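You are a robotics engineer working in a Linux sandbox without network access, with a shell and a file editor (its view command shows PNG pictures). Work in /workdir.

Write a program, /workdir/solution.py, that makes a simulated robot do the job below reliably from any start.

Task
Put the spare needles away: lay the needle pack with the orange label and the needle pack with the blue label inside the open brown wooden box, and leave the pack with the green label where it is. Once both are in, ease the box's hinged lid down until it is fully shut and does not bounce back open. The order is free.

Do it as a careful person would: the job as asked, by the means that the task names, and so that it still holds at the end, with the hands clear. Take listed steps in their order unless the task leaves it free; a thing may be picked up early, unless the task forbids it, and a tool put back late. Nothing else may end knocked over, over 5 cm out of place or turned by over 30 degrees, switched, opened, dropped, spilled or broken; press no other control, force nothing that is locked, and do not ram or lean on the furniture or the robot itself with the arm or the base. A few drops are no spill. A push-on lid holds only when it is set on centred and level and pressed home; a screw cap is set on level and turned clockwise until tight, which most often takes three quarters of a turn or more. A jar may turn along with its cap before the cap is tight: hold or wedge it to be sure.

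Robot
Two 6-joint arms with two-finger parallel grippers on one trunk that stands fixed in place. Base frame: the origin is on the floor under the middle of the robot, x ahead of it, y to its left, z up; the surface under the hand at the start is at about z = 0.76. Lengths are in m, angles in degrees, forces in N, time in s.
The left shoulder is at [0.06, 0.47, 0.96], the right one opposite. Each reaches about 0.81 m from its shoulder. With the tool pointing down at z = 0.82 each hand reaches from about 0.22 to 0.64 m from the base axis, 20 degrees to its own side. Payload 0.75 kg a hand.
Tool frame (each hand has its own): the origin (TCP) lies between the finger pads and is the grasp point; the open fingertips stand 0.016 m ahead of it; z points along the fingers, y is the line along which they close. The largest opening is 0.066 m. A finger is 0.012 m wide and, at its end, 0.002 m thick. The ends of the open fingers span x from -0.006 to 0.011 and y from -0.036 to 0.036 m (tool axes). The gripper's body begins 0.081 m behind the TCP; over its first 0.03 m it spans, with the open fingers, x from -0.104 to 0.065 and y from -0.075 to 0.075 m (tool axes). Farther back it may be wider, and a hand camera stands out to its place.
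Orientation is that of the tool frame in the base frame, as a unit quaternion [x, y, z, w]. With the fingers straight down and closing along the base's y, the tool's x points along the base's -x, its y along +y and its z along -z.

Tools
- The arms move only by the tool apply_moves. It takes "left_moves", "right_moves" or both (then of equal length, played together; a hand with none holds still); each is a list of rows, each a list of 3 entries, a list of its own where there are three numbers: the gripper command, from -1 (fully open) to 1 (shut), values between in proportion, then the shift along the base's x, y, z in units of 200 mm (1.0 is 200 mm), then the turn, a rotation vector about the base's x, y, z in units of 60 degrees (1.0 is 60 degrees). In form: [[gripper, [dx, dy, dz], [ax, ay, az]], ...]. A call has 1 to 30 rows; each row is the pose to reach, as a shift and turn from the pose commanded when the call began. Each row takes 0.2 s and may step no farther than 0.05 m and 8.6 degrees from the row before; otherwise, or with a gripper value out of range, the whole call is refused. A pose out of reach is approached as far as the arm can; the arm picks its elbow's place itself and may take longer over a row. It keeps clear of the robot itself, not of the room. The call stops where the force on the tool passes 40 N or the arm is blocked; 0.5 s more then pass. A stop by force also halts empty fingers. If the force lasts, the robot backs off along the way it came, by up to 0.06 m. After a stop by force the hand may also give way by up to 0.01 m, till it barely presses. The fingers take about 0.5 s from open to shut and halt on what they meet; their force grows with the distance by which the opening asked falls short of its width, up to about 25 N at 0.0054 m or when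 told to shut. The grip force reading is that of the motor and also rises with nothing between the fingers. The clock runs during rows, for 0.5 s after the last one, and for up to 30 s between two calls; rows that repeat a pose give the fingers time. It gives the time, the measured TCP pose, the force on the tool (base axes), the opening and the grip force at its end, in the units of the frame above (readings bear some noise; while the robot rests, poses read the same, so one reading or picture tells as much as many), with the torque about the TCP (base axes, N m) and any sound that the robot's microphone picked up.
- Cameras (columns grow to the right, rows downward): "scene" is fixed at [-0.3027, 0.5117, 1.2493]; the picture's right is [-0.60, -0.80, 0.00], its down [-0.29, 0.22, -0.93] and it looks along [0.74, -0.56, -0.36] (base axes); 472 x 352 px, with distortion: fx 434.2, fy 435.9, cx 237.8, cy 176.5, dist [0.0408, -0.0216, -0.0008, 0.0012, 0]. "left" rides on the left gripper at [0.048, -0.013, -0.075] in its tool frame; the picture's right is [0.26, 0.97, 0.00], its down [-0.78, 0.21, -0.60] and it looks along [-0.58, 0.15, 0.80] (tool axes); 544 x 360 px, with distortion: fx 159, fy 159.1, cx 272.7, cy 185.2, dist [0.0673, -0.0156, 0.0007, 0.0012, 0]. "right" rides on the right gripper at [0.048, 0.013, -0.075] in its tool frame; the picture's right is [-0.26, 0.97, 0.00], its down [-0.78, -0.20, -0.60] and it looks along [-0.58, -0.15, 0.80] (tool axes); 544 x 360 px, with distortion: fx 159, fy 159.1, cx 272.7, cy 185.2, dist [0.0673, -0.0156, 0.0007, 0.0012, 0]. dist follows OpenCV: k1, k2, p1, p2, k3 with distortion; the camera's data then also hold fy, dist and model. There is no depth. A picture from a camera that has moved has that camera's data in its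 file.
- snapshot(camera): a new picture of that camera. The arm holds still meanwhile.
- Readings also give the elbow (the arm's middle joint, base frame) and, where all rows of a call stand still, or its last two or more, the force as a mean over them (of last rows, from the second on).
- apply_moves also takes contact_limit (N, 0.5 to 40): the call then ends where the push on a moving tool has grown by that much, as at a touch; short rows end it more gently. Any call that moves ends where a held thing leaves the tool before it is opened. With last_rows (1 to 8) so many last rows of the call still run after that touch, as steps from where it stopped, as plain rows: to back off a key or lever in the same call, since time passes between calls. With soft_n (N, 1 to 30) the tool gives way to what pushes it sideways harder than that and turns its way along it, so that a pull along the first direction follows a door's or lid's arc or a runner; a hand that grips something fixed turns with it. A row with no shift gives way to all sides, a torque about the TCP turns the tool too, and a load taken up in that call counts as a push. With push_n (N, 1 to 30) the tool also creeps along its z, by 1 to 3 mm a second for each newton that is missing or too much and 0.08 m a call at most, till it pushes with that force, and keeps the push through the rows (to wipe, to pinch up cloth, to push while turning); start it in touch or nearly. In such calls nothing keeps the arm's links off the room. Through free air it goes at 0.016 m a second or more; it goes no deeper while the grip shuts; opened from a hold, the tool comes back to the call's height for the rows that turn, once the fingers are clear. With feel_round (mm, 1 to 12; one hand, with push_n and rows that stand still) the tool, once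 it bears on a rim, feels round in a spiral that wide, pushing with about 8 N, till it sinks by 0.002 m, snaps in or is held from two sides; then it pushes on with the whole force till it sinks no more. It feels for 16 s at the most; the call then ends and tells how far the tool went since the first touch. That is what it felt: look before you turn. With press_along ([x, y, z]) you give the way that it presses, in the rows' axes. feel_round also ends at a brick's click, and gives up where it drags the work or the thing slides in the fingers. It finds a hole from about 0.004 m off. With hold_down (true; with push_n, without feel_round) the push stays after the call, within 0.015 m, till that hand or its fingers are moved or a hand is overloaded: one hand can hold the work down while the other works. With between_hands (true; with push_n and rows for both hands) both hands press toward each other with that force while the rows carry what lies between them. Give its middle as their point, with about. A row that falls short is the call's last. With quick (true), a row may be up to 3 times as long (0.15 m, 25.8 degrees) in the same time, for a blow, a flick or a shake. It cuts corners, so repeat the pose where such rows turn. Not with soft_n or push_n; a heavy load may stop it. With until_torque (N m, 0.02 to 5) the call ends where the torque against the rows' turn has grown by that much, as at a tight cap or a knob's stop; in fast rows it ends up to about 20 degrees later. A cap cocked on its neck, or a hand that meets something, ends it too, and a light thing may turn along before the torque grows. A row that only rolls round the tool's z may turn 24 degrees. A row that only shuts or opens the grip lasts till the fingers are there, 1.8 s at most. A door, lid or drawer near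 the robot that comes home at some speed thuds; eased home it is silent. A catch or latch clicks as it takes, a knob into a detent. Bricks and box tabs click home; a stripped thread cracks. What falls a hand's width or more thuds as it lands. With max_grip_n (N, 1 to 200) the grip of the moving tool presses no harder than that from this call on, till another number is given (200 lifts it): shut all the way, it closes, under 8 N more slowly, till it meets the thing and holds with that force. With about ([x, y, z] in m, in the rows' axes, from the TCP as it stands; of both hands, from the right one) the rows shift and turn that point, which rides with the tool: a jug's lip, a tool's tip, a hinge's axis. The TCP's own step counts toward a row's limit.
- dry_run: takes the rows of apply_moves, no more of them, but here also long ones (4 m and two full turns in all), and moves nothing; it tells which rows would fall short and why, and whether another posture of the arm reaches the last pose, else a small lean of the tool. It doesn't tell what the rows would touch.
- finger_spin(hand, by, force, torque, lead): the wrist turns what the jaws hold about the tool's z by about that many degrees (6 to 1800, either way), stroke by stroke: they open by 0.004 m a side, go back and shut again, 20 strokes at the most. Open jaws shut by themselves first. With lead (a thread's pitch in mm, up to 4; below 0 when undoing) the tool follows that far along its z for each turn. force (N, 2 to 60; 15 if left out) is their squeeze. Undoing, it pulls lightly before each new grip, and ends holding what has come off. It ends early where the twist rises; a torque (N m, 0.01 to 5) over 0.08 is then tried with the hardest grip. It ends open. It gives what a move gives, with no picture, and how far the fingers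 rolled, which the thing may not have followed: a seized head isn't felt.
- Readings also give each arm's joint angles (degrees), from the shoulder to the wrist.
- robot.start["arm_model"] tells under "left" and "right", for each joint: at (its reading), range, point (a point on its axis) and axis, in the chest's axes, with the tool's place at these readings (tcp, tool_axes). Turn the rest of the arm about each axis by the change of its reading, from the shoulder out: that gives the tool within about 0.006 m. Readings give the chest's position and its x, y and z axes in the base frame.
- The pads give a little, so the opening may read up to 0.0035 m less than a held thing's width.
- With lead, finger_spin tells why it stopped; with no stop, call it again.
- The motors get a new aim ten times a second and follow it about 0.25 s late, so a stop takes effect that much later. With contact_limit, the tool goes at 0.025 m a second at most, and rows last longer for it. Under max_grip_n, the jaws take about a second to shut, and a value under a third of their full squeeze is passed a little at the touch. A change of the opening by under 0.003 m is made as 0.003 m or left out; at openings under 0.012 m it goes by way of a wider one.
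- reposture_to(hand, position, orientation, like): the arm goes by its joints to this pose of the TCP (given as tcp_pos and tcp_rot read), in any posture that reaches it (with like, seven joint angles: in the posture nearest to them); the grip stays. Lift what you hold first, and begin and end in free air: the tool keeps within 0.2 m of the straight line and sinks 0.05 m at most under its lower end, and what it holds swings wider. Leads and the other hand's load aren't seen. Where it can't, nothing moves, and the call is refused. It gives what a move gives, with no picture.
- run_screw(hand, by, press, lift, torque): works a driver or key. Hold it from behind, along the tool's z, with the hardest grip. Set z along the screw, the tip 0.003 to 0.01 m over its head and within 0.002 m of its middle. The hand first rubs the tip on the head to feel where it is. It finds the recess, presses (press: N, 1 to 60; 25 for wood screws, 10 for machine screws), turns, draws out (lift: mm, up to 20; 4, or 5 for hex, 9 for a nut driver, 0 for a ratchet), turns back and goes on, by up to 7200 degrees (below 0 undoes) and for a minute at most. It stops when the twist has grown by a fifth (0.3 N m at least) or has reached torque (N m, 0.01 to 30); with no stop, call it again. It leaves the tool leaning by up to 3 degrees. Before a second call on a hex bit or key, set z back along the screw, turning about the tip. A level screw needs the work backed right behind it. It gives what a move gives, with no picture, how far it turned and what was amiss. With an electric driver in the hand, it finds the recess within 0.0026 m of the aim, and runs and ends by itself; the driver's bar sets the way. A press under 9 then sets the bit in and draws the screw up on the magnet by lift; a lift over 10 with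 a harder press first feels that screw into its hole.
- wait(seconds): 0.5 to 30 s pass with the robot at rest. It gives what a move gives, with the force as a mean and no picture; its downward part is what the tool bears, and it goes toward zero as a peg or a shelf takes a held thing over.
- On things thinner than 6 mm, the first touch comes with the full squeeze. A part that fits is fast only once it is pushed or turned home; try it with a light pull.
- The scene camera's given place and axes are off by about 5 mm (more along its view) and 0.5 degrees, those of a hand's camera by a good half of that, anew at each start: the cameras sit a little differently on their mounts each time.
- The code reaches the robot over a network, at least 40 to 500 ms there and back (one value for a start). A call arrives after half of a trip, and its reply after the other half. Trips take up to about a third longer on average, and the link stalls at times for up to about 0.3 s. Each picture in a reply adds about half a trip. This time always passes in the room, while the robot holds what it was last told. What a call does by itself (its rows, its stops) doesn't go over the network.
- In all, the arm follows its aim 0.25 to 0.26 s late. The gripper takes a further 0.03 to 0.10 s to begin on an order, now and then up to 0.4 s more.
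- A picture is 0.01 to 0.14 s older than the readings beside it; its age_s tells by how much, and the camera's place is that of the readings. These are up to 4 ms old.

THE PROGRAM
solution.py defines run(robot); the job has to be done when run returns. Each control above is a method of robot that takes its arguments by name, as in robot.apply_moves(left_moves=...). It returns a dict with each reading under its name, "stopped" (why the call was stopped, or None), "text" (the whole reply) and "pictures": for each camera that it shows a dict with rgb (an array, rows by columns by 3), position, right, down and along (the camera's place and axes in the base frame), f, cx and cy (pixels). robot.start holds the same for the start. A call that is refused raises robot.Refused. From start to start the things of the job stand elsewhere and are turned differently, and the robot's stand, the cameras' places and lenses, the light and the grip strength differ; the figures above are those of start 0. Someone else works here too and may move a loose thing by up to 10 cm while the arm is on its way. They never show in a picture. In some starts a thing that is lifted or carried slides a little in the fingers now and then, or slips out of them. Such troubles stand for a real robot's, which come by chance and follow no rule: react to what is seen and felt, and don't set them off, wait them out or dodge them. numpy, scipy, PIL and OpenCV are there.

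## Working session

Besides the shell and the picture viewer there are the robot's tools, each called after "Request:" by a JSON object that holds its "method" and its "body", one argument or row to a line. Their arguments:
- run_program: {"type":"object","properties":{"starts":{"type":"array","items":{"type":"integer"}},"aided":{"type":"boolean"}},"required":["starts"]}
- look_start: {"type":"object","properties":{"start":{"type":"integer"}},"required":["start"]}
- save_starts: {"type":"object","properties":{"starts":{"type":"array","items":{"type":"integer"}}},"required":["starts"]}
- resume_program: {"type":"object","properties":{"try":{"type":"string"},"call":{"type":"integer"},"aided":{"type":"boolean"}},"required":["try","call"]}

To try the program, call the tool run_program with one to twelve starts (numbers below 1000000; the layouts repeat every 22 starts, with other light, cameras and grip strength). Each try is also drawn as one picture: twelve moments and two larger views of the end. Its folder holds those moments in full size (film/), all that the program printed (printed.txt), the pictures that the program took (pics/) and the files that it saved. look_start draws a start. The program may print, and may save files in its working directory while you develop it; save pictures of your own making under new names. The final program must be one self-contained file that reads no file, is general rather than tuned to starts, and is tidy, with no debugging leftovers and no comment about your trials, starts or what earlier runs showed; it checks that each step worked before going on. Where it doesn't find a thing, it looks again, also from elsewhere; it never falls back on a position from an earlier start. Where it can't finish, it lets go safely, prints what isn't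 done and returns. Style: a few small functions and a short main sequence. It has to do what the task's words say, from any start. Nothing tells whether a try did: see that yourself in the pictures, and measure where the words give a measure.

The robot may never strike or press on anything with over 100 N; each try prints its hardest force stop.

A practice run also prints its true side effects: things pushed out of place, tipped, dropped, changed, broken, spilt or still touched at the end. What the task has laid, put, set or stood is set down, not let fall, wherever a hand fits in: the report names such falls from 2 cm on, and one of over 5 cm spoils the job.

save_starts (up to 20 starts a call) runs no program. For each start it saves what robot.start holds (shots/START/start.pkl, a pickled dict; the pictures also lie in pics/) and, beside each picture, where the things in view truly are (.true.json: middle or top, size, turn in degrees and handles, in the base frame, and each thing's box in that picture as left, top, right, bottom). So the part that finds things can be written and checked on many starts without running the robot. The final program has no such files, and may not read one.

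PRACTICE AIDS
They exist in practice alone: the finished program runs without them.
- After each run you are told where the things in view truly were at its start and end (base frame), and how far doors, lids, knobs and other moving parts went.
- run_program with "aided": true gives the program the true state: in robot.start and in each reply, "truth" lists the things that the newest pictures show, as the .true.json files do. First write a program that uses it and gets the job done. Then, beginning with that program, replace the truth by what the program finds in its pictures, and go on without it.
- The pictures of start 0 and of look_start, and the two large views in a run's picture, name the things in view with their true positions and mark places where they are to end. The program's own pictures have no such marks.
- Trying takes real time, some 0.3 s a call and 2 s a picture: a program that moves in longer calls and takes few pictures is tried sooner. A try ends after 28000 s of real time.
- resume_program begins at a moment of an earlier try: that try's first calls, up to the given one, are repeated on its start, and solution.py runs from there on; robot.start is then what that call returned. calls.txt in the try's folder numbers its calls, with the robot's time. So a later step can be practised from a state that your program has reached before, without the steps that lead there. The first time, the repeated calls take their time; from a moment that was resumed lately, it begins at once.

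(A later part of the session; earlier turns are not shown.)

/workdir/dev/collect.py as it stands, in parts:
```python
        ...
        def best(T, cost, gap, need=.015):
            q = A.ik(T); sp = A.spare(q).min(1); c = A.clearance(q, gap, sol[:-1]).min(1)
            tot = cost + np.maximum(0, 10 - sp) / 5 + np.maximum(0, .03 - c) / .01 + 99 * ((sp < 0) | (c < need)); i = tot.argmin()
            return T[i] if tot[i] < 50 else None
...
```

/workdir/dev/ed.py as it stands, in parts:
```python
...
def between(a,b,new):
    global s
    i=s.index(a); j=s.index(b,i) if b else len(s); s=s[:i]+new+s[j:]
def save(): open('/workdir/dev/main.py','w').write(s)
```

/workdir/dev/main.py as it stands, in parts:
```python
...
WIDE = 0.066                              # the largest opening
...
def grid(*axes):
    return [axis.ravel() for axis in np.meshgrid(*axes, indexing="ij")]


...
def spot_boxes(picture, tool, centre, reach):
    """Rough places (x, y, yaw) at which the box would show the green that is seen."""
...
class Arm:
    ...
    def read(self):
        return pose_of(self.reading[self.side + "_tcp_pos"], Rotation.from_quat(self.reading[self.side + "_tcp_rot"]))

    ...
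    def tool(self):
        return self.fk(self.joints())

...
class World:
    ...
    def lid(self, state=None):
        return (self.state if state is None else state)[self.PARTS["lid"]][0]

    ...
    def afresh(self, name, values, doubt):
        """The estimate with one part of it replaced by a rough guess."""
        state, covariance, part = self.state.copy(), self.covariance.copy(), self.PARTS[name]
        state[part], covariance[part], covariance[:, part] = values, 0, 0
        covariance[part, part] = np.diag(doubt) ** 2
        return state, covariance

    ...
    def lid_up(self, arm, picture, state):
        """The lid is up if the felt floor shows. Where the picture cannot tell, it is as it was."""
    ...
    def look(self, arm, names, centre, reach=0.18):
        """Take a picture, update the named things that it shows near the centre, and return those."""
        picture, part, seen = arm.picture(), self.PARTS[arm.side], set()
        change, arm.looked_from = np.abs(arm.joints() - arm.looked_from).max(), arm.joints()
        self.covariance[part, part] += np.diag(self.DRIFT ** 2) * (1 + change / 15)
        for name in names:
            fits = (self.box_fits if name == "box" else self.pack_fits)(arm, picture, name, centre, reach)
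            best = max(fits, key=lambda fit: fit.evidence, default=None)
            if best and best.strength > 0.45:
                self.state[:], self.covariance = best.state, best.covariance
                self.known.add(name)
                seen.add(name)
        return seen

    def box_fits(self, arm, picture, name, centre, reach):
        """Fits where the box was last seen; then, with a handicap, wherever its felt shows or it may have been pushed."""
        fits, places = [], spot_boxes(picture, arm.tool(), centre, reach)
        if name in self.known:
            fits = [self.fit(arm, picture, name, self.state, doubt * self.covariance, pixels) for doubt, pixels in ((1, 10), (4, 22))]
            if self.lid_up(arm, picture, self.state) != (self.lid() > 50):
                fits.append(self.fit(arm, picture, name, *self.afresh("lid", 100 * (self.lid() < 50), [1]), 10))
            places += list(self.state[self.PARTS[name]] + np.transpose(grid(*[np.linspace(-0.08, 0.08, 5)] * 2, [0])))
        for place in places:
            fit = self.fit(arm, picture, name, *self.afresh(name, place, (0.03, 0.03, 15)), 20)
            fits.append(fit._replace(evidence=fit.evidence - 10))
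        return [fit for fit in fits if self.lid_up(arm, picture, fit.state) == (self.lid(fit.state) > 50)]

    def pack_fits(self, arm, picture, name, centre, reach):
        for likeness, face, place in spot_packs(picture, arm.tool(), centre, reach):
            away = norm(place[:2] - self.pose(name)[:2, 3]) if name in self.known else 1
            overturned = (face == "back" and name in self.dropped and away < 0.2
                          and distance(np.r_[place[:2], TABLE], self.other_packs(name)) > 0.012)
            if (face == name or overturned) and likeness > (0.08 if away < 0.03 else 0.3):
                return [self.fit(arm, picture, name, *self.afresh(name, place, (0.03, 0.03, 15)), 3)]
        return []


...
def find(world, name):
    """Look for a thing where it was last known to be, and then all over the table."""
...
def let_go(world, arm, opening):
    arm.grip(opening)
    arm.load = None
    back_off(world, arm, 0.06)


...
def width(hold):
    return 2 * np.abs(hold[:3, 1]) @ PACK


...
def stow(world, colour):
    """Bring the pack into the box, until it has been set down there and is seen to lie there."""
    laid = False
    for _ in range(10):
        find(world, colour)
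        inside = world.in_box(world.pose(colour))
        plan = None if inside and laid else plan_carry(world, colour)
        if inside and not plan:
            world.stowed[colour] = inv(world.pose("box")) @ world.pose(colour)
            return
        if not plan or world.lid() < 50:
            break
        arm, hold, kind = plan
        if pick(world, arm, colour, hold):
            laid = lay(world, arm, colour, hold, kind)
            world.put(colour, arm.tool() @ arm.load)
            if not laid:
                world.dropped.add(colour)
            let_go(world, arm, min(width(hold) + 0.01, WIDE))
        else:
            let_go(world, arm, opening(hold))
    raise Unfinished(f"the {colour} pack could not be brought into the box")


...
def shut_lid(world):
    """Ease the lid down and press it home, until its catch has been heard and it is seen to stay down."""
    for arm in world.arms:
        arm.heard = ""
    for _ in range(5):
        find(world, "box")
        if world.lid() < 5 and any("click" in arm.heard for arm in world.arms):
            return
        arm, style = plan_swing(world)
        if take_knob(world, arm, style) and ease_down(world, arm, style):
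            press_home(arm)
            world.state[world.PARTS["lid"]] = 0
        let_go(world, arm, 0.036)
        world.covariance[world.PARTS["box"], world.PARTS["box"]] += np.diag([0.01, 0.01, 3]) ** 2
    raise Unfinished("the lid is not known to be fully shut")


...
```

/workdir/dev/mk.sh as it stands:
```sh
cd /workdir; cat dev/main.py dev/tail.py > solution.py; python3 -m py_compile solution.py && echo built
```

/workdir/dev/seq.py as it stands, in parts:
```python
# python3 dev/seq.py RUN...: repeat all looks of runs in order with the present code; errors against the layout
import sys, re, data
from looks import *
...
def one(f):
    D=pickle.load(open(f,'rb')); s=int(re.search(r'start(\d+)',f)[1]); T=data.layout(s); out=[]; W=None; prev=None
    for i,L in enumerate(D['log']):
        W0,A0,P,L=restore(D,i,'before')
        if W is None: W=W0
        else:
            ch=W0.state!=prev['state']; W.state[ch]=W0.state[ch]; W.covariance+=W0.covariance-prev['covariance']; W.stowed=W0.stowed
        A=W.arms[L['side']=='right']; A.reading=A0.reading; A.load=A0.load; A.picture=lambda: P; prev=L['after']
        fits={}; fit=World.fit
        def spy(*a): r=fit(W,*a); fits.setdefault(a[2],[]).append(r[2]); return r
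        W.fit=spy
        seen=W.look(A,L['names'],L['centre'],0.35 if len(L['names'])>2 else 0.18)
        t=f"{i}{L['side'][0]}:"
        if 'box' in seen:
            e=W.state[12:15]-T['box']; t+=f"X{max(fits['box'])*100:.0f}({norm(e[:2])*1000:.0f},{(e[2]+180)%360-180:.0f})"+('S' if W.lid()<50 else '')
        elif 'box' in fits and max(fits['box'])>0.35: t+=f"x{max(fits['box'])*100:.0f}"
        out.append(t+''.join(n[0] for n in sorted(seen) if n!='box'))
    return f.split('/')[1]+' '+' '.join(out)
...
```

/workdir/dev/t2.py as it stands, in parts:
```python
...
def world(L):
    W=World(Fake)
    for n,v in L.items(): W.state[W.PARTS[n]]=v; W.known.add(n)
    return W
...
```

```bash
cd /workdir && python3 dev/brief.py 010 011 | cut -c1-260; grep -h -B3 "left the tool" runs/01[01]*/log.txt | cut -c1-170 | head -40
```

```text
010_start0 f 0l:bX f 1l:bXgo 
   ORANGE f 2r:bXgo [r RELAY] 3r:o 4r:o got 5r: 6r: f 7r:bXo [l] 8l:Xo 9l:Xo got <left> f 10r:bXo [r RELAY] 11r:o 12r:o got 13r: 14r: f 15r:bXo [l] 16l:Xo 17l:o got 18l:X 19l:X f 20l:bXgo 
   BLUE f 21l:bXo [l] 22l:bX 23l:bX got 24l:X 25l:X f 26l:bXgo 
   LID f 27l:bXgo right [0,0,30,40] 28r:X 29r:X <left> click 
010_start2 f 0l:bXo f 1l:bX 
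   ORANGE f 2l:Xgo [l] 3l:Xo 4l:o got <left> f 5r:Xg 6r:bX 7r:Xg 8l:bXg 9r:Xg 10r: 11l:b 12r:g 13l:X 14l:bX 15r:Xg 16r:g 17l:b 18r: 19l:b 20l:bX 21r:g 22r: 23l:X 24r: 25l:b Not done: orange could not be found
010_start3 f 0l:bXo f 1l:bXo 
   ORANGE f 2r:Xgo [r] 3r:Xo 4r:Xo got 5r:X 6r:X f 7l:bXo 
   BLUE f 8l:bX [l] 9l:bX 10l:bX got 11l:X 12l:X f 13l:bXo 
   LID f 14l:bXo left [0,0,30,10] 15l:X 16l:X <left> click 
010_start5 f 0l: 1r:b 2r:Xgo f 3r:bX 
   ORANGE f 4r:Xgo [r] 5r:Xo 6r:o got 7r:X 8r:X f 9r:bXo 
   BLUE f 10r:bXo [r cross RELAY] 11r:bX 12r:bX got 13r: 14r: <heard: thud> f 15r: 16r:X 17l:X 18l: 19r:X 20r:Xgo 21l: 22r:X 23l: 24l: 25r:Xo 26r:X 27l: 28r:Xg 29l: 30l:X 31r:X 32r:X 33l: 34r:Xg 35l: Not done: blue could not be found
011_start0 f 0l:bXo f 1l:bXgo 
   ORANGE f 2r:bXgo [r RELAY] 3r:o 4r:o got laid f 5r:bXo [l] 6l:Xo 7l:Xo got 8l: <left> LOST f 9l:bgo [r cross RELAY] 10r:Xo MISS f 11r:go [r cross RELAY] 12r:Xo 13r:Xo got laid f 14r:bo [l] 15l:Xo 16l:Xo MISS f 17r:o [l] 18l:o 19l:Xo MISS f 20r:Xo [l] 21l:Xo
011_start2 f 0l:bXo f 1l:bX 
   ORANGE f 2l:Xgo [l] 3l:o 4l:o got 5l:X laid f 6l:bXgo 
   BLUE f 7l:bX [l] 8l:b 9l:b got 10l:X laid f 11l:bXgo 
   LID f 12l:bXgo left [0,0,35,-10] 13l:X 14l:X click 
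011_start3 f 0l:bXo f 1l:bXo 
   ORANGE f 2r:Xgo [r] 3r:Xo 4r:o got 5r:X laid f 6l:bXo 
   BLUE f 7l:bX [l] 8l:bX 9l:bX got 10l:X laid f 11l:bXo 
   LID f 12l:bXo left [0,0,50,10] 13l:X 14l:X <left> <left> 
011_start5 f 0l: 1r:b 2r:Xgo f 3r:bX 
   ORANGE f 4r:Xgo [r] 5r:Xo 6r:o got 7r:X laid f 8r:bXo 
   BLUE f 9r:bXo [r cross RELAY] 10r:bX 11r:bX got laid f 12r:bX [r] 13r:b 14r:b got 15r:X <FORCE40> LOST <stops so far: 1, the hardest at 40 N> <stops so far: 1, the hardest at 40 N> f <stops so far: 1, the hardest at 40 N> <stops so far: 1, the hardest at 40
< pick True
> lay left orange
      lay cost 1.6667 in box [0.03, 0.0] z [-0.04, -0.17, -0.98]
    t=108.2 apply_moves l n=30 pos [0.2969, -0.0923, 1.1566] F [-1.5, 3.4, -0.8] gap 0.0116 0.1 {'stopped': 'stopped in row 15 (left hand): the held thing left the tool; 
      TEXT heard: thud | stopped in row 15 (left hand): the held thing left the tool; the commanded pose is now the measured one
--
  LOOK#29 right box:0.73 seen=['box'] box=[0.384, 0.082, -554.027] lid=99.7 off=[1.7, 0.5, -2.2, -4.9, 1.9, 1.9] cpu=0.1
    t=299.8 apply_moves r n=5 pos [0.3651, -0.0168, 0.9072] F [-9.5, -13.0, 1.1] gap 0.0393 0.0 
    t=302.4 apply_moves r n=3 pos [0.3658, -0.0148, 0.9078] F [-1.9, -4.2, 3.9] gap 0.0126 12.3 
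    t=307.2 apply_moves r n=22 pos [0.3967, 0.095, 0.8728] F [-2.2, -3.0, -0.3] gap 0.0001 0.1 {'stopped': 'stopped in row 19 (right hand): the held thing left the tool; 
      TEXT stopped in row 19 (right hand): the held thing left the tool; the commanded pose is now the measured one
--
< pick True
> lay left orange
      lay cost 1.0 in box [0.03, 0.0] z [-0.17, 0.02, -0.98]
    t=44.2 apply_moves l n=14 pos [0.3279, 0.1473, 0.8772] F [-3.7, 4.2, -0.2] gap 0.0008 0.0 {'stopped': 'stopped in row 13 (left hand): the held thing left the tool; th
      TEXT stopped in row 13 (left hand): the held thing left the tool; the commanded pose is now the measured one
--
  LOOK#16 left box:0.54 seen=['box'] box=[0.435, 0.052, 359.362] lid=100.2 off=[0.1, -0.7, 0.4, -0.6, -1.4, -1.6] cpu=0.1
    t=159.2 apply_moves l n=5 pos [0.4327, 0.1481, 0.9059] F [2.2, -0.2, 5.8] gap 0.0389 0.0 
    t=161.8 apply_moves l n=3 pos [0.4321, 0.1477, 0.9043] F [-0.5, 0.2, 3.4] gap 0.0132 12.7 
    t=167.1 apply_moves l n=23 pos [0.435, 0.0214, 0.8597] F [-3.9, 4.6, -1.2] gap 0.0 5.7 {'stopped': 'stopped in row 21 (left hand): the held thing left the tool; the c
      TEXT stopped in row 21 (left hand): the held thing left the tool; the commanded pose is now the measured one
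--
    t=134.1 apply_moves l n=16 pos [0.4239, -0.012, 0.8367] F [-12.0, 13.0, 1.5] gap 0.0353 12.0 
  LOOK#8 left box:0.00 seen=[] lid=100.1 off=[0.2, 0.3, -0.6, -0.7, 2.0, 0.2] cpu=0.0
      lay cost 1.6667 in box [0.03, 0.0] z [-0.04, -0.17, -0.98]
    t=136.8 apply_moves l n=30 pos [0.4486, 0.0164, 0.8696] F [-1.4, 1.6, 3.4] gap 0.0144 0.1 {'stopped': 'stopped in row 4 (left hand): the held thing left the tool; the
      TEXT stopped in row 4 (left hand): the held thing left the tool; the commanded pose is now the measured one
--
  LOOK#14 left box:0.60 seen=['box'] box=[0.432, 0.05, -0.858] lid=100.0 off=[-0.3, -0.4, 0.2, -0.4, -1.2, -1.5] cpu=0.1
    t=192.7 apply_moves l n=5 pos [0.4344, 0.1475, 0.9099] F [-11.7, 6.1, 1.0] gap 0.035 0.0 
    t=195.3 apply_moves l n=3 pos [0.4358, 0.1464, 0.9093] F [-9.0, 3.1, 0.4] gap 0.0156 3.3 
    t=196.6 apply_moves l n=30 pos [0.4306, 0.1417, 0.9061] F [1.9, 1.0, 0.1] gap 0.0132 5.2 {'stopped': 'stopped in row 4 (left hand): the held thing left the tool; the 
      TEXT stopped in row 4 (left hand): the held thing left the tool; the commanded pose is now the measured one
    t=199.2 apply_moves l n=26 pos [0.4289, 0.0831, 0.888] F [4.7, -4.3, 1.1] gap 0.0 22.4 {'stopped': 'stopped in row 8 (left hand): the held thing left the tool; the co
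      TEXT stopped in row 8 (left hand): the held thing left the tool; the commanded pose is now the measured one
```

```bash
cd /workdir && export OMP_NUM_THREADS=1 OPENBLAS_NUM_THREADS=1 && python3 - <<'E'
import sys; sys.path.insert(0,'dev'); from ed import *
between("    def box_fits(","    def pack_fits(",'''    def box_fits(self, arm, picture, name, centre, reach):
        """Fits where the box was last seen, and, with a handicap, where else it may be."""
        fits, guesses = [], [(place, 6) for place in spot_boxes(picture, arm.tool(), centre, reach)]
        if name in self.known:
            fits = [self.fit(arm, picture, name, self.state, self.covariance, 10),
                    self.fit(arm, picture, name, self.state, 4 * self.covariance, 22)]
            if self.lid_up(arm, picture, self.state) != (self.lid() > 50):
                fits.append(self.fit(arm, picture, name, *self.afresh("lid", 100 * (self.lid() < 50), [1]), 10))
            place, shifts = self.state[self.PARTS[name]], np.linspace(-0.08, 0.08, 5)
            if fits[0].strength < 0.66 and norm(place[:2] - centre) < 0.08:
                guesses += [(place + shift, 20) for shift in np.transpose(grid(shifts, shifts, [0]))]
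        for place, pixels in guesses:
            fit = self.fit(arm, picture, name, *self.afresh(name, place, (0.03, 0.03, 15)), pixels)
            fits.append(fit._replace(evidence=fit.evidence - 10))
        return [fit for fit in fits if self.lid_up(arm, picture, fit.state) == (self.lid(fit.state) > 50)]

''')
rep("if best and best.strength > 0.45:","if best and best.strength > 0.45 and best.evidence > 0:")
rep('''        world.covariance[world.PARTS["box"], world.PARTS["box"]] += np.diag([0.01, 0.01, 3]) ** 2
''','''        world.covariance[world.PARTS["box"], world.PARTS["box"]] += np.diag([0.01, 0.01, 3]) ** 2
''')
save()
s=open('dev/seq.py').read()
s=s.replace("fits.setdefault(a[2],[]).append(r[2])","fits.setdefault(a[2],[]).append((r[3],r[2]))").replace("X{max(fits['box'])*100:.0f}(","X{max(fits['box'])[1]*100:.0f}/{max(fits['box'])[0]:.0f}(").replace("max(fits['box'])>0.35: t+=f\"x{max(fits['box'])*100:.0f}\"","max(fits['box'])[1]>0.35: t+=f\"x{max(fits['box'])[1]*100:.0f}/{max(fits['box'])[0]:.0f}\"")
s=s.replace("for i,L in enumerate(D['log']):","for i,L in enumerate(D['log'][:int(os.environ.get('N',99))]):").replace("import sys, re, data","import sys, re, os, data")
open('dev/seq.py','w').write(s)
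E
time N=7 python3 dev/seq.py 013 012 011_start2
```

```text
013_start14 0l:b 1r:X67/66(3,0)go 2r:X60/97(6,2)bgo 3r:X66/36(7,1)o 4r:X64/10(6,1)o 5r:X75/14(7,1)o 6r:X60/87(6,1)
013_start16 0l:X52/74(2,-1)bo 1r:X76/16(2,-2)go 2r:o 3r:o 4r:X71/72(1,-1)go 5l:X62/14(3,-1)o 6l:X56/10(5,-1)o
013_start17 0l:X59/57(12,5)o 1r:X67/133(12,2)o 2l:X73/37(11,-1)o 3l:X82/22(8,-1)o 4l:X60/75(7,-0) 5l:X56/93(5,-0)bo 6l:X58/65(3,0)bo
013_start20 0l:X64/82(9,3)bo 1l:X65/122(5,5)bo 2r:X64/114(5,3)go 3r:X64/25(5,3)o 4r:X78/41(5,4)o 5r:X58/64(5,1) 6l:X63/130(17,1)o
013_start4 0l:x35/0b 1r:X52/52(23,-3) 2r:X61/94(7,0)bg 3l:X71/63(9,-1)b 4r:X48/44(11,-0)b 5r:X62/31(8,-1)go 6r:X59/68(8,-1)go
013_start6 0l:X80/128(15,-4)b 1r:X58/82(2,-1)go 2r:X63/114(4,-1)bg 3r:X52/39(6,-2)go 4r:X51/8(7,-0)o 5r:X45/2(7,-0)o 6r:X57/70(4,-1)
013_start7 0l:X82/145(4,-1)b 1r:X72/165(3,2)g 2r:X71/139(6,1) 3l:X82/153(6,1)b 4r:X71/160(3,1)g 5r:go 6r:X71/42(2,0)go
013_start8 0l:X62/68(4,-2)bo 1r:X66/74(6,0)go 2r:X57/5(6,1)go 3l:X65/5(6,1) 4r:x39/0 5l:b 6l:X59/99(6,1)b
012_start0 0l:X64/93(4,1)b 1l:X67/120(4,-0)bgo 2r:X61/58(2,1)bgo 3l:X53/8(3,0)o 4l:X51/4(1,0)o 5l:X72/125(1,0) 6l:X61/97(1,-0)bgo
012_start12 0l:x37/3b 1r:X67/78(14,4)go 2r:X72/16(9,-0)o 3l:X82/32(7,-2)b 4r:x42/2g 5l:X66/7(9,-2) 6l:X72/84(7,-2)
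012_start3 0l:X58/67(5,-2)bo 1l:X56/87(5,-1)o 2r:X62/75(3,-2)go 3r:X51/15(3,-0)o 4r:X57/11(6,-2)o 5r:X60/81(1,0) 6l:X60/101(3,1)bo
012_start5 0l: 1r:X57/32(68,168)b 2r:X73/92(28,-4)go 3r:X71/111(24,-3)b 4r:X69/22(23,-3)go 5r:X52/4(22,-2)o 6r:o
011_start2 0l:X54/84(7,-1)bo 1l:X54/77(2,1)b 2l:X61/127(5,0)go 3l:X47/24(2,-1)o 4l:x42/9o 5l:X58/77(3,-1) 6l:X53/73(1,-0)bgo
real	2m24.776s
user	4m31.765s
sys	0m1.818s
```

```bash
cd /workdir && export OMP_NUM_THREADS=1 OPENBLAS_NUM_THREADS=1 && python3 - <<'E'
import sys; sys.path.insert(0,'dev'); from ed import *
rep('''            if not laid:
                world.dropped.add(colour)
            let_go(world, arm, min(width(hold) + 0.01, WIDE))
''','''            let_go(world, arm, min(width(hold) + 0.01, WIDE))
            if not laid:
                world.dropped.add(colour)
                find(world, "box")
''')
save()
E
bash dev/mk.sh
```

```text
built
```

Request:
{"method": "run_program", "body": {
  "starts": [26,28,36,38,20,22]
}}

```text
start 26: the program ran to its end; ended at 433 s after 163 calls; force stops 0; side effects: none; picture: runs/014_start26/film.png
truly, at the start (base frame, m): needle pack middle [0.435, -0.225, 0.763], turned -109.0 degrees; needle box top [0.37, -0.072, 0.766], turned 22.0 degrees; needle pack middle [0.355, 0.162, 0.763], turned 149.0 degrees; needle box lid middle [0.344, -0.007, 0.864], turned to 100.0 degrees (shut 0.0, open 100.0); needle box middle [0.37, -0.072, 0.782], turned 22.0 degrees; needle pack middle [0.385, -0.326, 0.763], turned -90.0 degrees
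truly, at the end (base frame, m): needle box top [0.373, -0.08, 0.766], turned 24.0 degrees; needle box lid middle [0.374, -0.084, 0.81], turned to -0.0 degrees (shut 0.0, open 100.0); needle pack middle [0.385, -0.326, 0.763], turned -90.0 degrees; pedal middle [0.592, -0.6, 0.797], turned to -0.0 degrees (shut 0.0, open 12.0); yellow tension dial middle [0.74, -0.425, 1.026], turned to -0.0 degrees (shut -60.0, open 60.0); green tension dial middle [0.74, -0.399, 1.026], turned to -0.0 degrees (shut -60.0, open 60.0); blue tension dial middle [0.74, -0.451, 1.026], turned to -0.0 degrees (shut -60.0, open 60.0); red tension dial middle [0.74, -0.372, 1.026], turned to -0.0 degrees (shut -60.0, open 60.0); foot control middle [0.592, -0.6, 0.769], turned -90.0 degrees; front cover middle [0.667, -0.43, 0.786], turned to 90.0 degrees (shut 0.0, open 90.0); needle box middle [0.373, -0.08, 0.782], turned 24.0 degrees
truly, parts that move: needle box lid turns from 0 (shut) to 100 (open) degrees: 100 at the start, -0 to 100 on the way, -0 at the end; pedal turns from 0 (shut) to 12 (open) degrees: -0 at the start, -0 to -0 on the way, -0 at the end; yellow tension dial turns from -60 (shut) to 60 (open) degrees: -0 at the start, -0 to -0 on the way, -0 at the end; green tension dial turns from -60 (shut) to 60 (open) degrees: -0 at the start, -0 to -0 on the way, -0 at the end; blue tension dial turns from -60 (shut) to 60 (open) degrees: -0 at the start, -0 to -0 on the way, -0 at the end; red tension dial turns from -60 (shut) to 60 (open) degrees: -0 at the start, -0 to -0 on the way, -0 at the end; front cover turns from 0 (shut) to 90 (open) degrees: 90 at the start, 90 to 90 on the way, 90 at the end; needle air button slides from 0 (shut) to 3 (open) mm: -0 at the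 start, -0 to -0 on the way, -0 at the end

start 28: the program ran to its end; ended at 259 s after 96 calls; force stops 0; side effects: none; picture: runs/014_start28/film.png
truly, at the start (base frame, m): needle pack middle [0.439, -0.217, 0.763], turned 146.0 degrees; needle box top [0.34, -0.053, 0.766], turned -147.0 degrees; needle pack middle [0.384, 0.222, 0.763], turned 30.0 degrees; needle box lid middle [0.379, -0.112, 0.864], turned to 100.0 degrees (shut 0.0, open 100.0); needle box middle [0.34, -0.053, 0.782], turned -147.0 degrees; needle pack middle [0.335, -0.316, 0.763], turned -90.0 degrees; green tension dial middle [0.691, -0.199, 1.026], turned to -0.0 degrees (shut -60.0, open 60.0); red tension dial middle [0.691, -0.172, 1.026], turned to -0.0 degrees (shut -60.0, open 60.0); yellow tension dial middle [0.691, -0.225, 1.026], turned to -0.0 degrees (shut -60.0, open 60.0); blue tension dial middle [0.691, -0.251, 1.026], turned to -0.0 degrees (shut -60.0, open 60.0); front cover middle [0.617, -0.23, 0.786], turned to 90.0 degrees (shut 0.0, open 90.0); woven swatch middle [0.54, 0.219, 0.761], its own corners [[0.474, 0.259, 0.761], [0.48, 0.174, 0.761], [0.605, 0.18, 0.761], [0.599, 0.264, 0.761]], 100% lying open; pedal middle [0.542, -0.4, 0.797], turned to -0.0 degrees (shut 0.0, open 12.0); foot control middle [0.542, -0.4, 0.769], turned -90.0 degrees; needle air button middle [0.696, -0.04, 0.983], slid to -0.0 (shut 0.0, open 0.003); threading lever middle [0.696, -0.2, 0.823], turned to -0.0 degrees (shut 0.0, open 80.0)
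truly, at the end (base frame, m): needle pack middle [0.305, -0.057, 0.769], turned -147.0 degrees; needle box top [0.332, -0.045, 0.766], turned -147.0 degrees; needle pack middle [0.356, -0.03, 0.769], turned 18.0 degrees; needle box lid middle [0.329, -0.041, 0.81], turned to -0.0 degrees (shut 0.0, open 100.0); needle pack middle [0.335, -0.316, 0.763], turned -90.0 degrees; pedal middle [0.542, -0.4, 0.797], turned to -0.0 degrees (shut 0.0, open 12.0); foot control middle [0.542, -0.4, 0.769], turned -90.0 degrees; serger plug middle [0.535, -0.585, 0.801], turned -90.0 degrees; blue tension dial middle [0.691, -0.251, 1.026], turned to -0.0 degrees (shut -60.0, open 60.0); woven swatch middle [0.54, 0.219, 0.761], its own corners [[0.474, 0.259, 0.761], [0.48, 0.174, 0.761], [0.605, 0.18, 0.761], [0.599, 0.264, 0.761]], 100% lying open; front cover middle [0.617, -0.23, 0.786], turned to 90.0 degrees (shut 0.0, open 90.0); foot lever middle [0.762, -0.32, 0.933], turned to -0.0 degrees (shut -8.0, open 36.0); tweezer leg middle [0.632, 0.288, 0.764], turned to -0.0 degrees (shut 0.0, open 5.0)
truly, parts that move: needle box lid turns from 0 (shut) to 100 (open) degrees: 100 at the start, -0 to 100 on the way, -0 at the end; green tension dial turns from -60 (shut) to 60 (open) degrees: -0 at the start, -0 to -0 on the way, -0 at the end; red tension dial turns from -60 (shut) to 60 (open) degrees: -0 at the start, -0 to -0 on the way, -0 at the end; yellow tension dial turns from -60 (shut) to 60 (open) degrees: -0 at the start, -0 to -0 on the way, -0 at the end; blue tension dial turns from -60 (shut) to 60 (open) degrees: -0 at the start, -0 to -0 on the way, -0 at the end; front cover turns from 0 (shut) to 90 (open) degrees: 90 at the start, 90 to 90 on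 the way, 90 at the end; pedal turns from 0 (shut) to 12 (open) degrees: -0 at the start, -0 to -0 on the way, -0 at the end; needle air button slides from 0 (shut) to 3 (open) mm: -0 at the start, -0 to -0 on the way, -0 at the end

start 36: the program ran to its end; ended at 278 s after 107 calls; force stops 0; side effects: none; picture: runs/014_start36/film.png
truly, at the start (base frame, m): needle pack middle [0.26, -0.214, 0.763], turned 169.0 degrees; needle box top [0.407, -0.11, 0.766], turned 78.0 degrees; needle pack middle [0.433, 0.195, 0.763], turned 0.0 degrees; needle box lid middle [0.338, -0.095, 0.864], turned to 100.0 degrees (shut 0.0, open 100.0); needle box middle [0.407, -0.11, 0.782], turned 78.0 degrees; woven swatch middle [0.54, 0.169, 0.761], its own corners [[0.474, 0.209, 0.761], [0.48, 0.124, 0.761], [0.605, 0.13, 0.761], [0.599, 0.214, 0.761]], 100% lying open; needle pack middle [0.335, -0.356, 0.763], turned -90.0 degrees; red tension dial middle [0.691, -0.222, 1.026], turned to -0.0 degrees (shut -60.0, open 60.0); green tension dial middle [0.691, -0.249, 1.026], turned to -0.0 degrees (shut -60.0, open 60.0); yellow tension dial middle [0.691, -0.275, 1.026], turned to -0.0 degrees (shut -60.0, open 60.0); blue tension dial middle [0.69, -0.301, 1.026], turned to -0.0 degrees (shut -60.0, open 60.0); needle air button middle [0.696, -0.09, 0.983], slid to -0.0 (shut 0.0, open 0.003); woven swatch middle [0.545, 0.284, 0.761], its own corners [[0.486, 0.333, 0.761], [0.479, 0.249, 0.761], [0.603, 0.235, 0.761], [0.61, 0.319, 0.761]], 100% lying open; front cover middle [0.617, -0.28, 0.786], turned to 90.0 degrees (shut 0.0, open 90.0); pedal middle [0.542, -0.45, 0.797], turned to -0.0 degrees (shut 0.0, open 12.0); needle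 bar middle [0.721, -0.138, 0.927], slid to 0.0 (shut 0.0, open 0.025)
truly, at the end (base frame, m): needle pack middle [0.413, -0.139, 0.769], turned 78.0 degrees; needle box top [0.416, -0.112, 0.766], turned 78.0 degrees; needle pack middle [0.427, -0.082, 0.769], turned 79.0 degrees; needle box lid middle [0.421, -0.113, 0.81], turned to -0.0 degrees (shut 0.0, open 100.0); needle pack middle [0.335, -0.356, 0.763], turned -90.0 degrees; pedal middle [0.542, -0.45, 0.797], turned to -0.0 degrees (shut 0.0, open 12.0); foot control middle [0.542, -0.45, 0.769], turned -90.0 degrees; blue tension dial middle [0.69, -0.301, 1.026], turned to -0.0 degrees (shut -60.0, open 60.0); jersey swatch middle [0.54, 0.394, 0.76], its own corners [[0.475, 0.435, 0.76], [0.479, 0.35, 0.76], [0.604, 0.353, 0.76], [0.6, 0.438, 0.76]], 100% lying open; yellow tension dial middle [0.691, -0.275, 1.026], turned to -0.0 degrees (shut -60.0, open 60.0); fabric offcut middle [0.545, 0.472, 0.761], its own corners [[0.497, 0.482, 0.761], [0.501, 0.458, 0.761], [0.593, 0.463, 0.761], [0.588, 0.488, 0.761]], 100% lying open; fabric offcut middle [0.544, 0.511, 0.761], its own corners [[0.5, 0.533, 0.761], [0.498, 0.508, 0.761], [0.589, 0.49, 0.761], [0.59, 0.515, 0.761]], 100% lying open; green tension dial middle [0.691, -0.249, 1.026], turned to -0.0 degrees (shut -60.0, open 60.0); serger plug middle [0.535, -0.635, 0.801], turned -90.0 degrees; red tension dial middle [0.691, -0.222, 1.026], turned to -0.0 degrees (shut -60.0, open 60.0); woven swatch middle [0.545, 0.284, 0.761], its own corners [[0.486, 0.333, 0.761], [0.479, 0.249, 0.761], [0.603, 0.235, 0.761], [0.61, 0.319, 0.761]], 100% lying open
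truly, parts that move: needle box lid turns from 0 (shut) to 100 (open) degrees: 100 at the start, -0 to 100 on the way, -0 at the end; red tension dial turns from -60 (shut) to 60 (open) degrees: -0 at the start, -0 to -0 on the way, -0 at the end; green tension dial turns from -60 (shut) to 60 (open) degrees: -0 at the start, -0 to -0 on the way, -0 at the end; yellow tension dial turns from -60 (shut) to 60 (open) degrees: -0 at the start, -0 to -0 on the way, -0 at the end; blue tension dial turns from -60 (shut) to 60 (open) degrees: -0 at the start, -0 to -0 on the way, -0 at the end; needle air button slides from 0 (shut) to 3 (open) mm: -0 at the start, -0 to -0 on the way, -0 at the end; front cover turns from 0 (shut) to 90 (open) degrees: 90 at the start, 90 to 90 on the way, 90 at the end; pedal turns from 0 (shut) to 12 (open) degrees: -0 at the start, -0 to -0 on the way, -0 at the end

start 38: the program ran to its end; ended at 360 s after 140 calls; force stops 0; side effects: none; picture: runs/014_start38/film.png
truly, at the start (base frame, m): needle pack middle [0.428, -0.166, 0.763], turned -46.0 degrees; needle pack middle [0.249, 0.319, 0.763], turned 133.0 degrees; needle box lid middle [0.321, 0.106, 0.864], turned to 100.0 degrees (shut 0.0, open 100.0); pedal middle [0.542, -0.4, 0.797], turned to -0.0 degrees (shut 0.0, open 12.0); serger plug middle [0.535, -0.585, 0.801], turned -90.0 degrees; jersey swatch middle [0.54, 0.444, 0.76], its own corners [[0.475, 0.485, 0.76], [0.479, 0.4, 0.76], [0.604, 0.404, 0.76], [0.6, 0.488, 0.76]], 100% lying open; woven swatch middle [0.545, 0.334, 0.761], its own corners [[0.486, 0.383, 0.761], [0.479, 0.299, 0.761], [0.603, 0.285, 0.761], [0.61, 0.369, 0.761]], 100% lying open; foot control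 middle [0.542, -0.4, 0.769], turned -90.0 degrees; fabric offcut middle [0.545, 0.522, 0.761], its own corners [[0.497, 0.532, 0.761], [0.501, 0.508, 0.761], [0.593, 0.513, 0.761], [0.588, 0.538, 0.761]], 100% lying open; fabric offcut middle [0.544, 0.561, 0.761], its own corners [[0.5, 0.583, 0.761], [0.498, 0.559, 0.761], [0.588, 0.541, 0.761], [0.59, 0.565, 0.761]], 100% lying open; woven swatch middle [0.54, 0.219, 0.761], its own corners [[0.474, 0.259, 0.761], [0.48, 0.174, 0.761], [0.605, 0.18, 0.761], [0.599, 0.264, 0.761]], 100% lying open; tailors chalk middle [0.653, 0.435, 0.763], turned -90.0 degrees; tweezers middle [0.638, 0.28, 0.764], turned -90.0 degrees; tweezer leg middle [0.632, 0.288, 0.764], turned to -0.0 degrees (shut 0.0, open 5.0); tailors chalk middle [0.652, 0.496, 0.763], turned -60.0 degrees; needle pack middle [0.335, -0.23, 0.763], turned -90.0 degrees
truly, at the end (base frame, m): needle pack middle [0.312, 0.181, 0.769], turned 29.0 degrees; needle pack middle [0.249, 0.319, 0.763], turned 133.0 degrees; needle box lid middle [0.321, 0.106, 0.864], turned to 100.0 degrees (shut 0.0, open 100.0); needle box middle [0.286, 0.167, 0.782], turned -150.0 degrees; needle pack middle [0.335, -0.23, 0.763], turned -90.0 degrees; woven swatch middle [0.545, 0.334, 0.761], its own corners [[0.486, 0.383, 0.761], [0.479, 0.299, 0.761], [0.603, 0.285, 0.761], [0.61, 0.369, 0.761]], 100% lying open; pedal middle [0.542, -0.4, 0.797], turned to -0.0 degrees (shut 0.0, open 12.0); woven swatch middle [0.54, 0.219, 0.761], its own corners [[0.474, 0.259, 0.761], [0.48, 0.174, 0.761], [0.605, 0.18, 0.761], [0.599, 0.264, 0.761]], 100% lying open; jersey swatch middle [0.54, 0.444, 0.76], its own corners [[0.475, 0.485, 0.76], [0.479, 0.4, 0.76],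 [0.604, 0.404, 0.76], [0.6, 0.488, 0.76]], 100% lying open; foot control middle [0.542, -0.4, 0.769], turned -90.0 degrees; serger plug middle [0.535, -0.585, 0.801], turned -90.0 degrees; fabric offcut middle [0.545, 0.522, 0.761], its own corners [[0.497, 0.532, 0.761], [0.501, 0.508, 0.761], [0.593, 0.513, 0.761], [0.588, 0.538, 0.761]], 100% lying open; tweezer leg middle [0.632, 0.288, 0.764], turned to -0.0 degrees (shut 0.0, open 5.0); tweezers middle [0.638, 0.28, 0.764], turned -90.0 degrees; fabric offcut middle [0.544, 0.561, 0.761], its own corners [[0.5, 0.583, 0.761], [0.498, 0.559, 0.761], [0.588, 0.541, 0.761], [0.59, 0.565, 0.761]], 100% lying open
truly, parts that move: needle box lid turns from 0 (shut) to 100 (open) degrees: 100 at the start, 100 to 100 on the way, 100 at the end; pedal turns from 0 (shut) to 12 (open) degrees: -0 at the start, -0 to -0 on the way, -0 at the end; tweezer leg turns from 0 (shut) to 5 (open) degrees: -0 at the start, -0 to -0 on the way, -0 at the end; green tension dial turns from -60 (shut) to 60 (open) degrees: -0 at the start, -0 to -0 on the way, -0 at the end; front cover turns from 0 (shut) to 90 (open) degrees: 90 at the start, 90 to 90 on the way, 90 at the end; red tension dial turns from -60 (shut) to 60 (open) degrees: -0 at the start, -0 to -0 on the way, -0 at the end; needle air button slides from 0 (shut) to 3 (open) mm: -0 at the start, -0 to -0 on the way, -0 at the end; threading lever turns from 0 (shut) to 80 (open) degrees: -0 at the start, -0 to -0 on the way, -0 at the end
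Not done: the blue pack could not be brought into the box

start 20: the program ran to its end; ended at 281 s after 97 calls; force stops 0; side effects: none; picture: runs/014_start20/film.png
truly, at the start (base frame, m): needle pack middle [0.372, -0.075, 0.763], turned 149.0 degrees; needle box top [0.371, 0.099, 0.766], turned 95.0 degrees; needle pack middle [0.339, 0.379, 0.763], turned 17.0 degrees; needle box lid middle [0.301, 0.093, 0.864], turned to 100.0 degrees (shut 0.0, open 100.0); needle box middle [0.371, 0.099, 0.782], turned 95.0 degrees; needle pack middle [0.296, -0.2, 0.763], turned -90.0 degrees; woven swatch middle [0.545, 0.334, 0.761], its own corners [[0.486, 0.383, 0.761], [0.479, 0.299, 0.761], [0.603, 0.285, 0.761], [0.61, 0.369, 0.761]], 100% lying open; woven swatch middle [0.54, 0.219, 0.761], its own corners [[0.474, 0.259, 0.761], [0.48, 0.174, 0.761], [0.605, 0.18, 0.761], [0.599, 0.264, 0.761]], 100% lying open; needle air button middle [0.696, -0.04, 0.983], slid to -0.0 (shut 0.0, open 0.003); jersey swatch middle [0.54, 0.444, 0.76], its own corners [[0.475, 0.485, 0.76], [0.479, 0.4, 0.76], [0.604, 0.403, 0.76], [0.6, 0.488, 0.76]], 100% lying open; tweezer leg middle [0.632, 0.288, 0.764], turned to -0.0 degrees (shut 0.0, open 5.0); tweezers middle [0.638, 0.28, 0.764], turned -90.0 degrees; red tension dial middle [0.691, -0.172, 1.026], turned to -0.0 degrees (shut -60.0, open 60.0); fabric offcut middle [0.545, 0.522, 0.761], its own corners [[0.497, 0.532, 0.761], [0.501, 0.508, 0.761], [0.593, 0.513, 0.761], [0.588, 0.538, 0.761]], 100% lying open; needle bar middle [0.721, -0.088, 0.927], slid to 0.0 (shut 0.0, open 0.025); green tension dial middle [0.691, -0.199, 1.026], turned to -0.0 degrees (shut -60.0, open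 60.0)
truly, at the end (base frame, m): needle box top [0.401, 0.099, 0.766], turned 94.0 degrees; needle box lid middle [0.405, 0.099, 0.812], turned to 2.5 degrees (shut 0.0, open 100.0); needle pack middle [0.296, -0.2, 0.763], turned -90.0 degrees; pedal middle [0.542, -0.4, 0.797], turned to -0.0 degrees (shut 0.0, open 12.0); jersey swatch middle [0.54, 0.444, 0.76], its own corners [[0.475, 0.485, 0.76], [0.479, 0.4, 0.76], [0.604, 0.403, 0.76], [0.6, 0.488, 0.76]], 100% lying open; foot control middle [0.542, -0.4, 0.769], turned -90.0 degrees; serger plug middle [0.535, -0.585, 0.801], turned -90.0 degrees; fabric offcut middle [0.545, 0.522, 0.761], its own corners [[0.497, 0.532, 0.761], [0.501, 0.508, 0.761], [0.593, 0.513, 0.761], [0.588, 0.538, 0.761]], 100% lying open; woven swatch middle [0.545, 0.334, 0.761], its own corners [[0.486, 0.383, 0.761], [0.479, 0.299, 0.761], [0.603, 0.285, 0.761], [0.61, 0.369, 0.761]], 100% lying open; fabric offcut middle [0.544, 0.561, 0.761], its own corners [[0.5, 0.583, 0.761], [0.498, 0.558, 0.761], [0.589, 0.54, 0.761], [0.59, 0.565, 0.761]], 100% lying open; woven swatch middle [0.54, 0.219, 0.761], its own corners [[0.474, 0.259, 0.761], [0.48, 0.174, 0.761], [0.605, 0.18, 0.761], [0.599, 0.264, 0.761]], 100% lying open; needle box middle [0.401, 0.099, 0.782], turned 94.0 degrees; tailors chalk middle [0.653, 0.435, 0.763], turned -90.0 degrees; tailors chalk middle [0.653, 0.496, 0.763], turned -60.0 degrees; tweezer leg middle [0.632, 0.288, 0.764], turned to -0.0 degrees (shut 0.0, open 5.0); tweezers middle [0.638, 0.28, 0.764], turned -90.0 degrees
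truly, parts that move: needle box lid turns from 0 (shut) to 100 (open) degrees: 100 at the start, 2.5 to 100 on the way, 2.5 at the end; needle air button slides from 0 (shut) to 3 (open) mm: -0 at the start, -0 to -0 on the way, -0 at the end; tweezer leg turns from 0 (shut) to 5 (open) degrees: -0 at the start, -0 to -0 on the way, -0 at the end; red tension dial turns from -60 (shut) to 60 (open) degrees: -0 at the start, -0 to -0 on the way, -0 at the end; needle bar slides from 0 (shut) to 25 (open) mm: 0 at the start, 0 to 0 on the way, 0 at the end; green tension dial turns from -60 (shut) to 60 (open) degrees: -0 at the start, -0 to -0 on the way, -0 at the end; pedal turns from 0 (shut) to 12 (open) degrees: -0 at the start, -0 to -0 on the way, -0 at the end; blue tension dial turns from -60 (shut) to 60 (open) degrees: -0 at the start, -0 to -0 on the way, -0 at the end
Not done: no arm can follow the lid's knob

start 22: the program ran to its end; ended at 514 s after 135 calls; force stops 0; side effects: needle box tipped; needle box was pushed out of place; picture: runs/014_start22/film.png
truly, at the start (base frame, m): needle pack middle [0.317, -0.122, 0.763], turned -21.0 degrees; needle box top [0.38, 0.077, 0.766], turned 165.0 degrees; needle pack middle [0.355, 0.206, 0.763], turned 127.0 degrees; needle box lid middle [0.361, 0.009, 0.864], turned to 100.0 degrees (shut 0.0, open 100.0); needle box middle [0.38, 0.077, 0.782], turned 165.0 degrees; needle pack middle [0.385, -0.252, 0.763], turned -90.0 degrees; fabric offcut middle [0.595, 0.322, 0.761], its own corners [[0.547, 0.332, 0.761], [0.551, 0.308, 0.761], [0.643, 0.313, 0.761], [0.638, 0.338, 0.761]], 100% lying open; fabric offcut middle [0.594, 0.361, 0.761], its own corners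 [[0.55, 0.383, 0.761], [0.548, 0.359, 0.761], [0.638, 0.341, 0.761], [0.64, 0.365, 0.761]], 100% lying open; jersey swatch middle [0.59, 0.244, 0.76], its own corners [[0.525, 0.285, 0.76], [0.529, 0.2, 0.76], [0.654, 0.204, 0.76], [0.65, 0.288, 0.76]], 100% lying open; woven swatch middle [0.59, 0.019, 0.761], its own corners [[0.524, 0.059, 0.761], [0.53, -0.026, 0.761], [0.655, -0.02, 0.761], [0.649, 0.064, 0.761]], 100% lying open; woven swatch middle [0.595, 0.134, 0.761], its own corners [[0.536, 0.183, 0.761], [0.529, 0.099, 0.761], [0.653, 0.085, 0.761], [0.66, 0.169, 0.761]], 100% lying open; tailors chalk middle [0.702, 0.296, 0.763], turned -60.0 degrees; tailors chalk middle [0.703, 0.235, 0.763], turned -90.0 degrees; needle air button middle [0.746, -0.24, 0.983], slid to -0.0 (shut 0.0, open 0.003); tweezer leg middle [0.682, 0.088, 0.764], turned to -0.0 degrees (shut 0.0, open 5.0); tweezers middle [0.688, 0.08, 0.764], turned -90.0 degrees
truly, at the end (base frame, m): needle pack middle [0.317, -0.122, 0.763], turned -21.0 degrees; needle box top [0.367, 0.028, 0.815], turned 164.0 degrees; needle pack middle [0.355, 0.206, 0.763], turned 127.0 degrees; needle box lid middle [0.337, -0.077, 0.779], turned to 86.2 degrees (shut 0.0, open 100.0); needle pack middle [0.385, -0.252, 0.763], turned -90.0 degrees; fabric offcut middle [0.594, 0.361, 0.761], its own corners [[0.55, 0.383, 0.761], [0.548, 0.359, 0.761], [0.638, 0.341, 0.761], [0.64, 0.365, 0.761]], 100% lying open; fabric offcut middle [0.595, 0.322, 0.761], its own corners [[0.547, 0.332, 0.761], [0.551, 0.308, 0.761], [0.643, 0.313, 0.761], [0.638, 0.338, 0.761]], 100% lying open; pedal middle [0.592, -0.6, 0.797], turned to -0.0 degrees (shut 0.0, open 12.0); jersey swatch middle [0.59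, 0.244, 0.76], its own corners [[0.525, 0.285, 0.76], [0.529, 0.2, 0.76], [0.654, 0.204, 0.76], [0.65, 0.288, 0.76]], 100% lying open; yellow tension dial middle [0.741, -0.425, 1.026], turned to -0.0 degrees (shut -60.0, open 60.0); blue tension dial middle [0.741, -0.451, 1.026], turned to -0.0 degrees (shut -60.0, open 60.0); green tension dial middle [0.741, -0.398, 1.026], turned to -0.0 degrees (shut -60.0, open 60.0); foot control middle [0.592, -0.6, 0.769], turned -90.0 degrees; red tension dial middle [0.741, -0.372, 1.026], turned to -0.0 degrees (shut -60.0, open 60.0); front cover middle [0.667, -0.43, 0.786], turned to 90.0 degrees (shut 0.0, open 90.0); needle box middle [0.362, 0.012, 0.818], turned 164.0 degrees
truly, parts that move: needle box lid turns from 0 (shut) to 100 (open) degrees: 100 at the start, 86.2 to 100 on the way, 86.2 at the end; needle air button slides from 0 (shut) to 3 (open) mm: -0 at the start, -0 to -0 on the way, -0 at the end; tweezer leg turns from 0 (shut) to 5 (open) degrees: -0 at the start, -0 to -0 on the way, -0 at the end; pedal turns from 0 (shut) to 12 (open) degrees: -0 at the start, -0 to -0 on the way, -0 at the end; red tension dial turns from -60 (shut) to 60 (open) degrees: -0 at the start, -0 to -0 on the way, -0 at the end; front cover turns from 0 (shut) to 90 (open) degrees: 90 at the start, 90 to 90 on the way, 90 at the end; yellow tension dial turns from -60 (shut) to 60 (open) degrees: -0 at the start, -0 to -0 on the way, -0 at the end; green tension dial turns from -60 (shut) to 60 (open) degrees: -0 at the start, -0 to -0 on the way, -0 at the end
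Not done: the orange pack was not found
```

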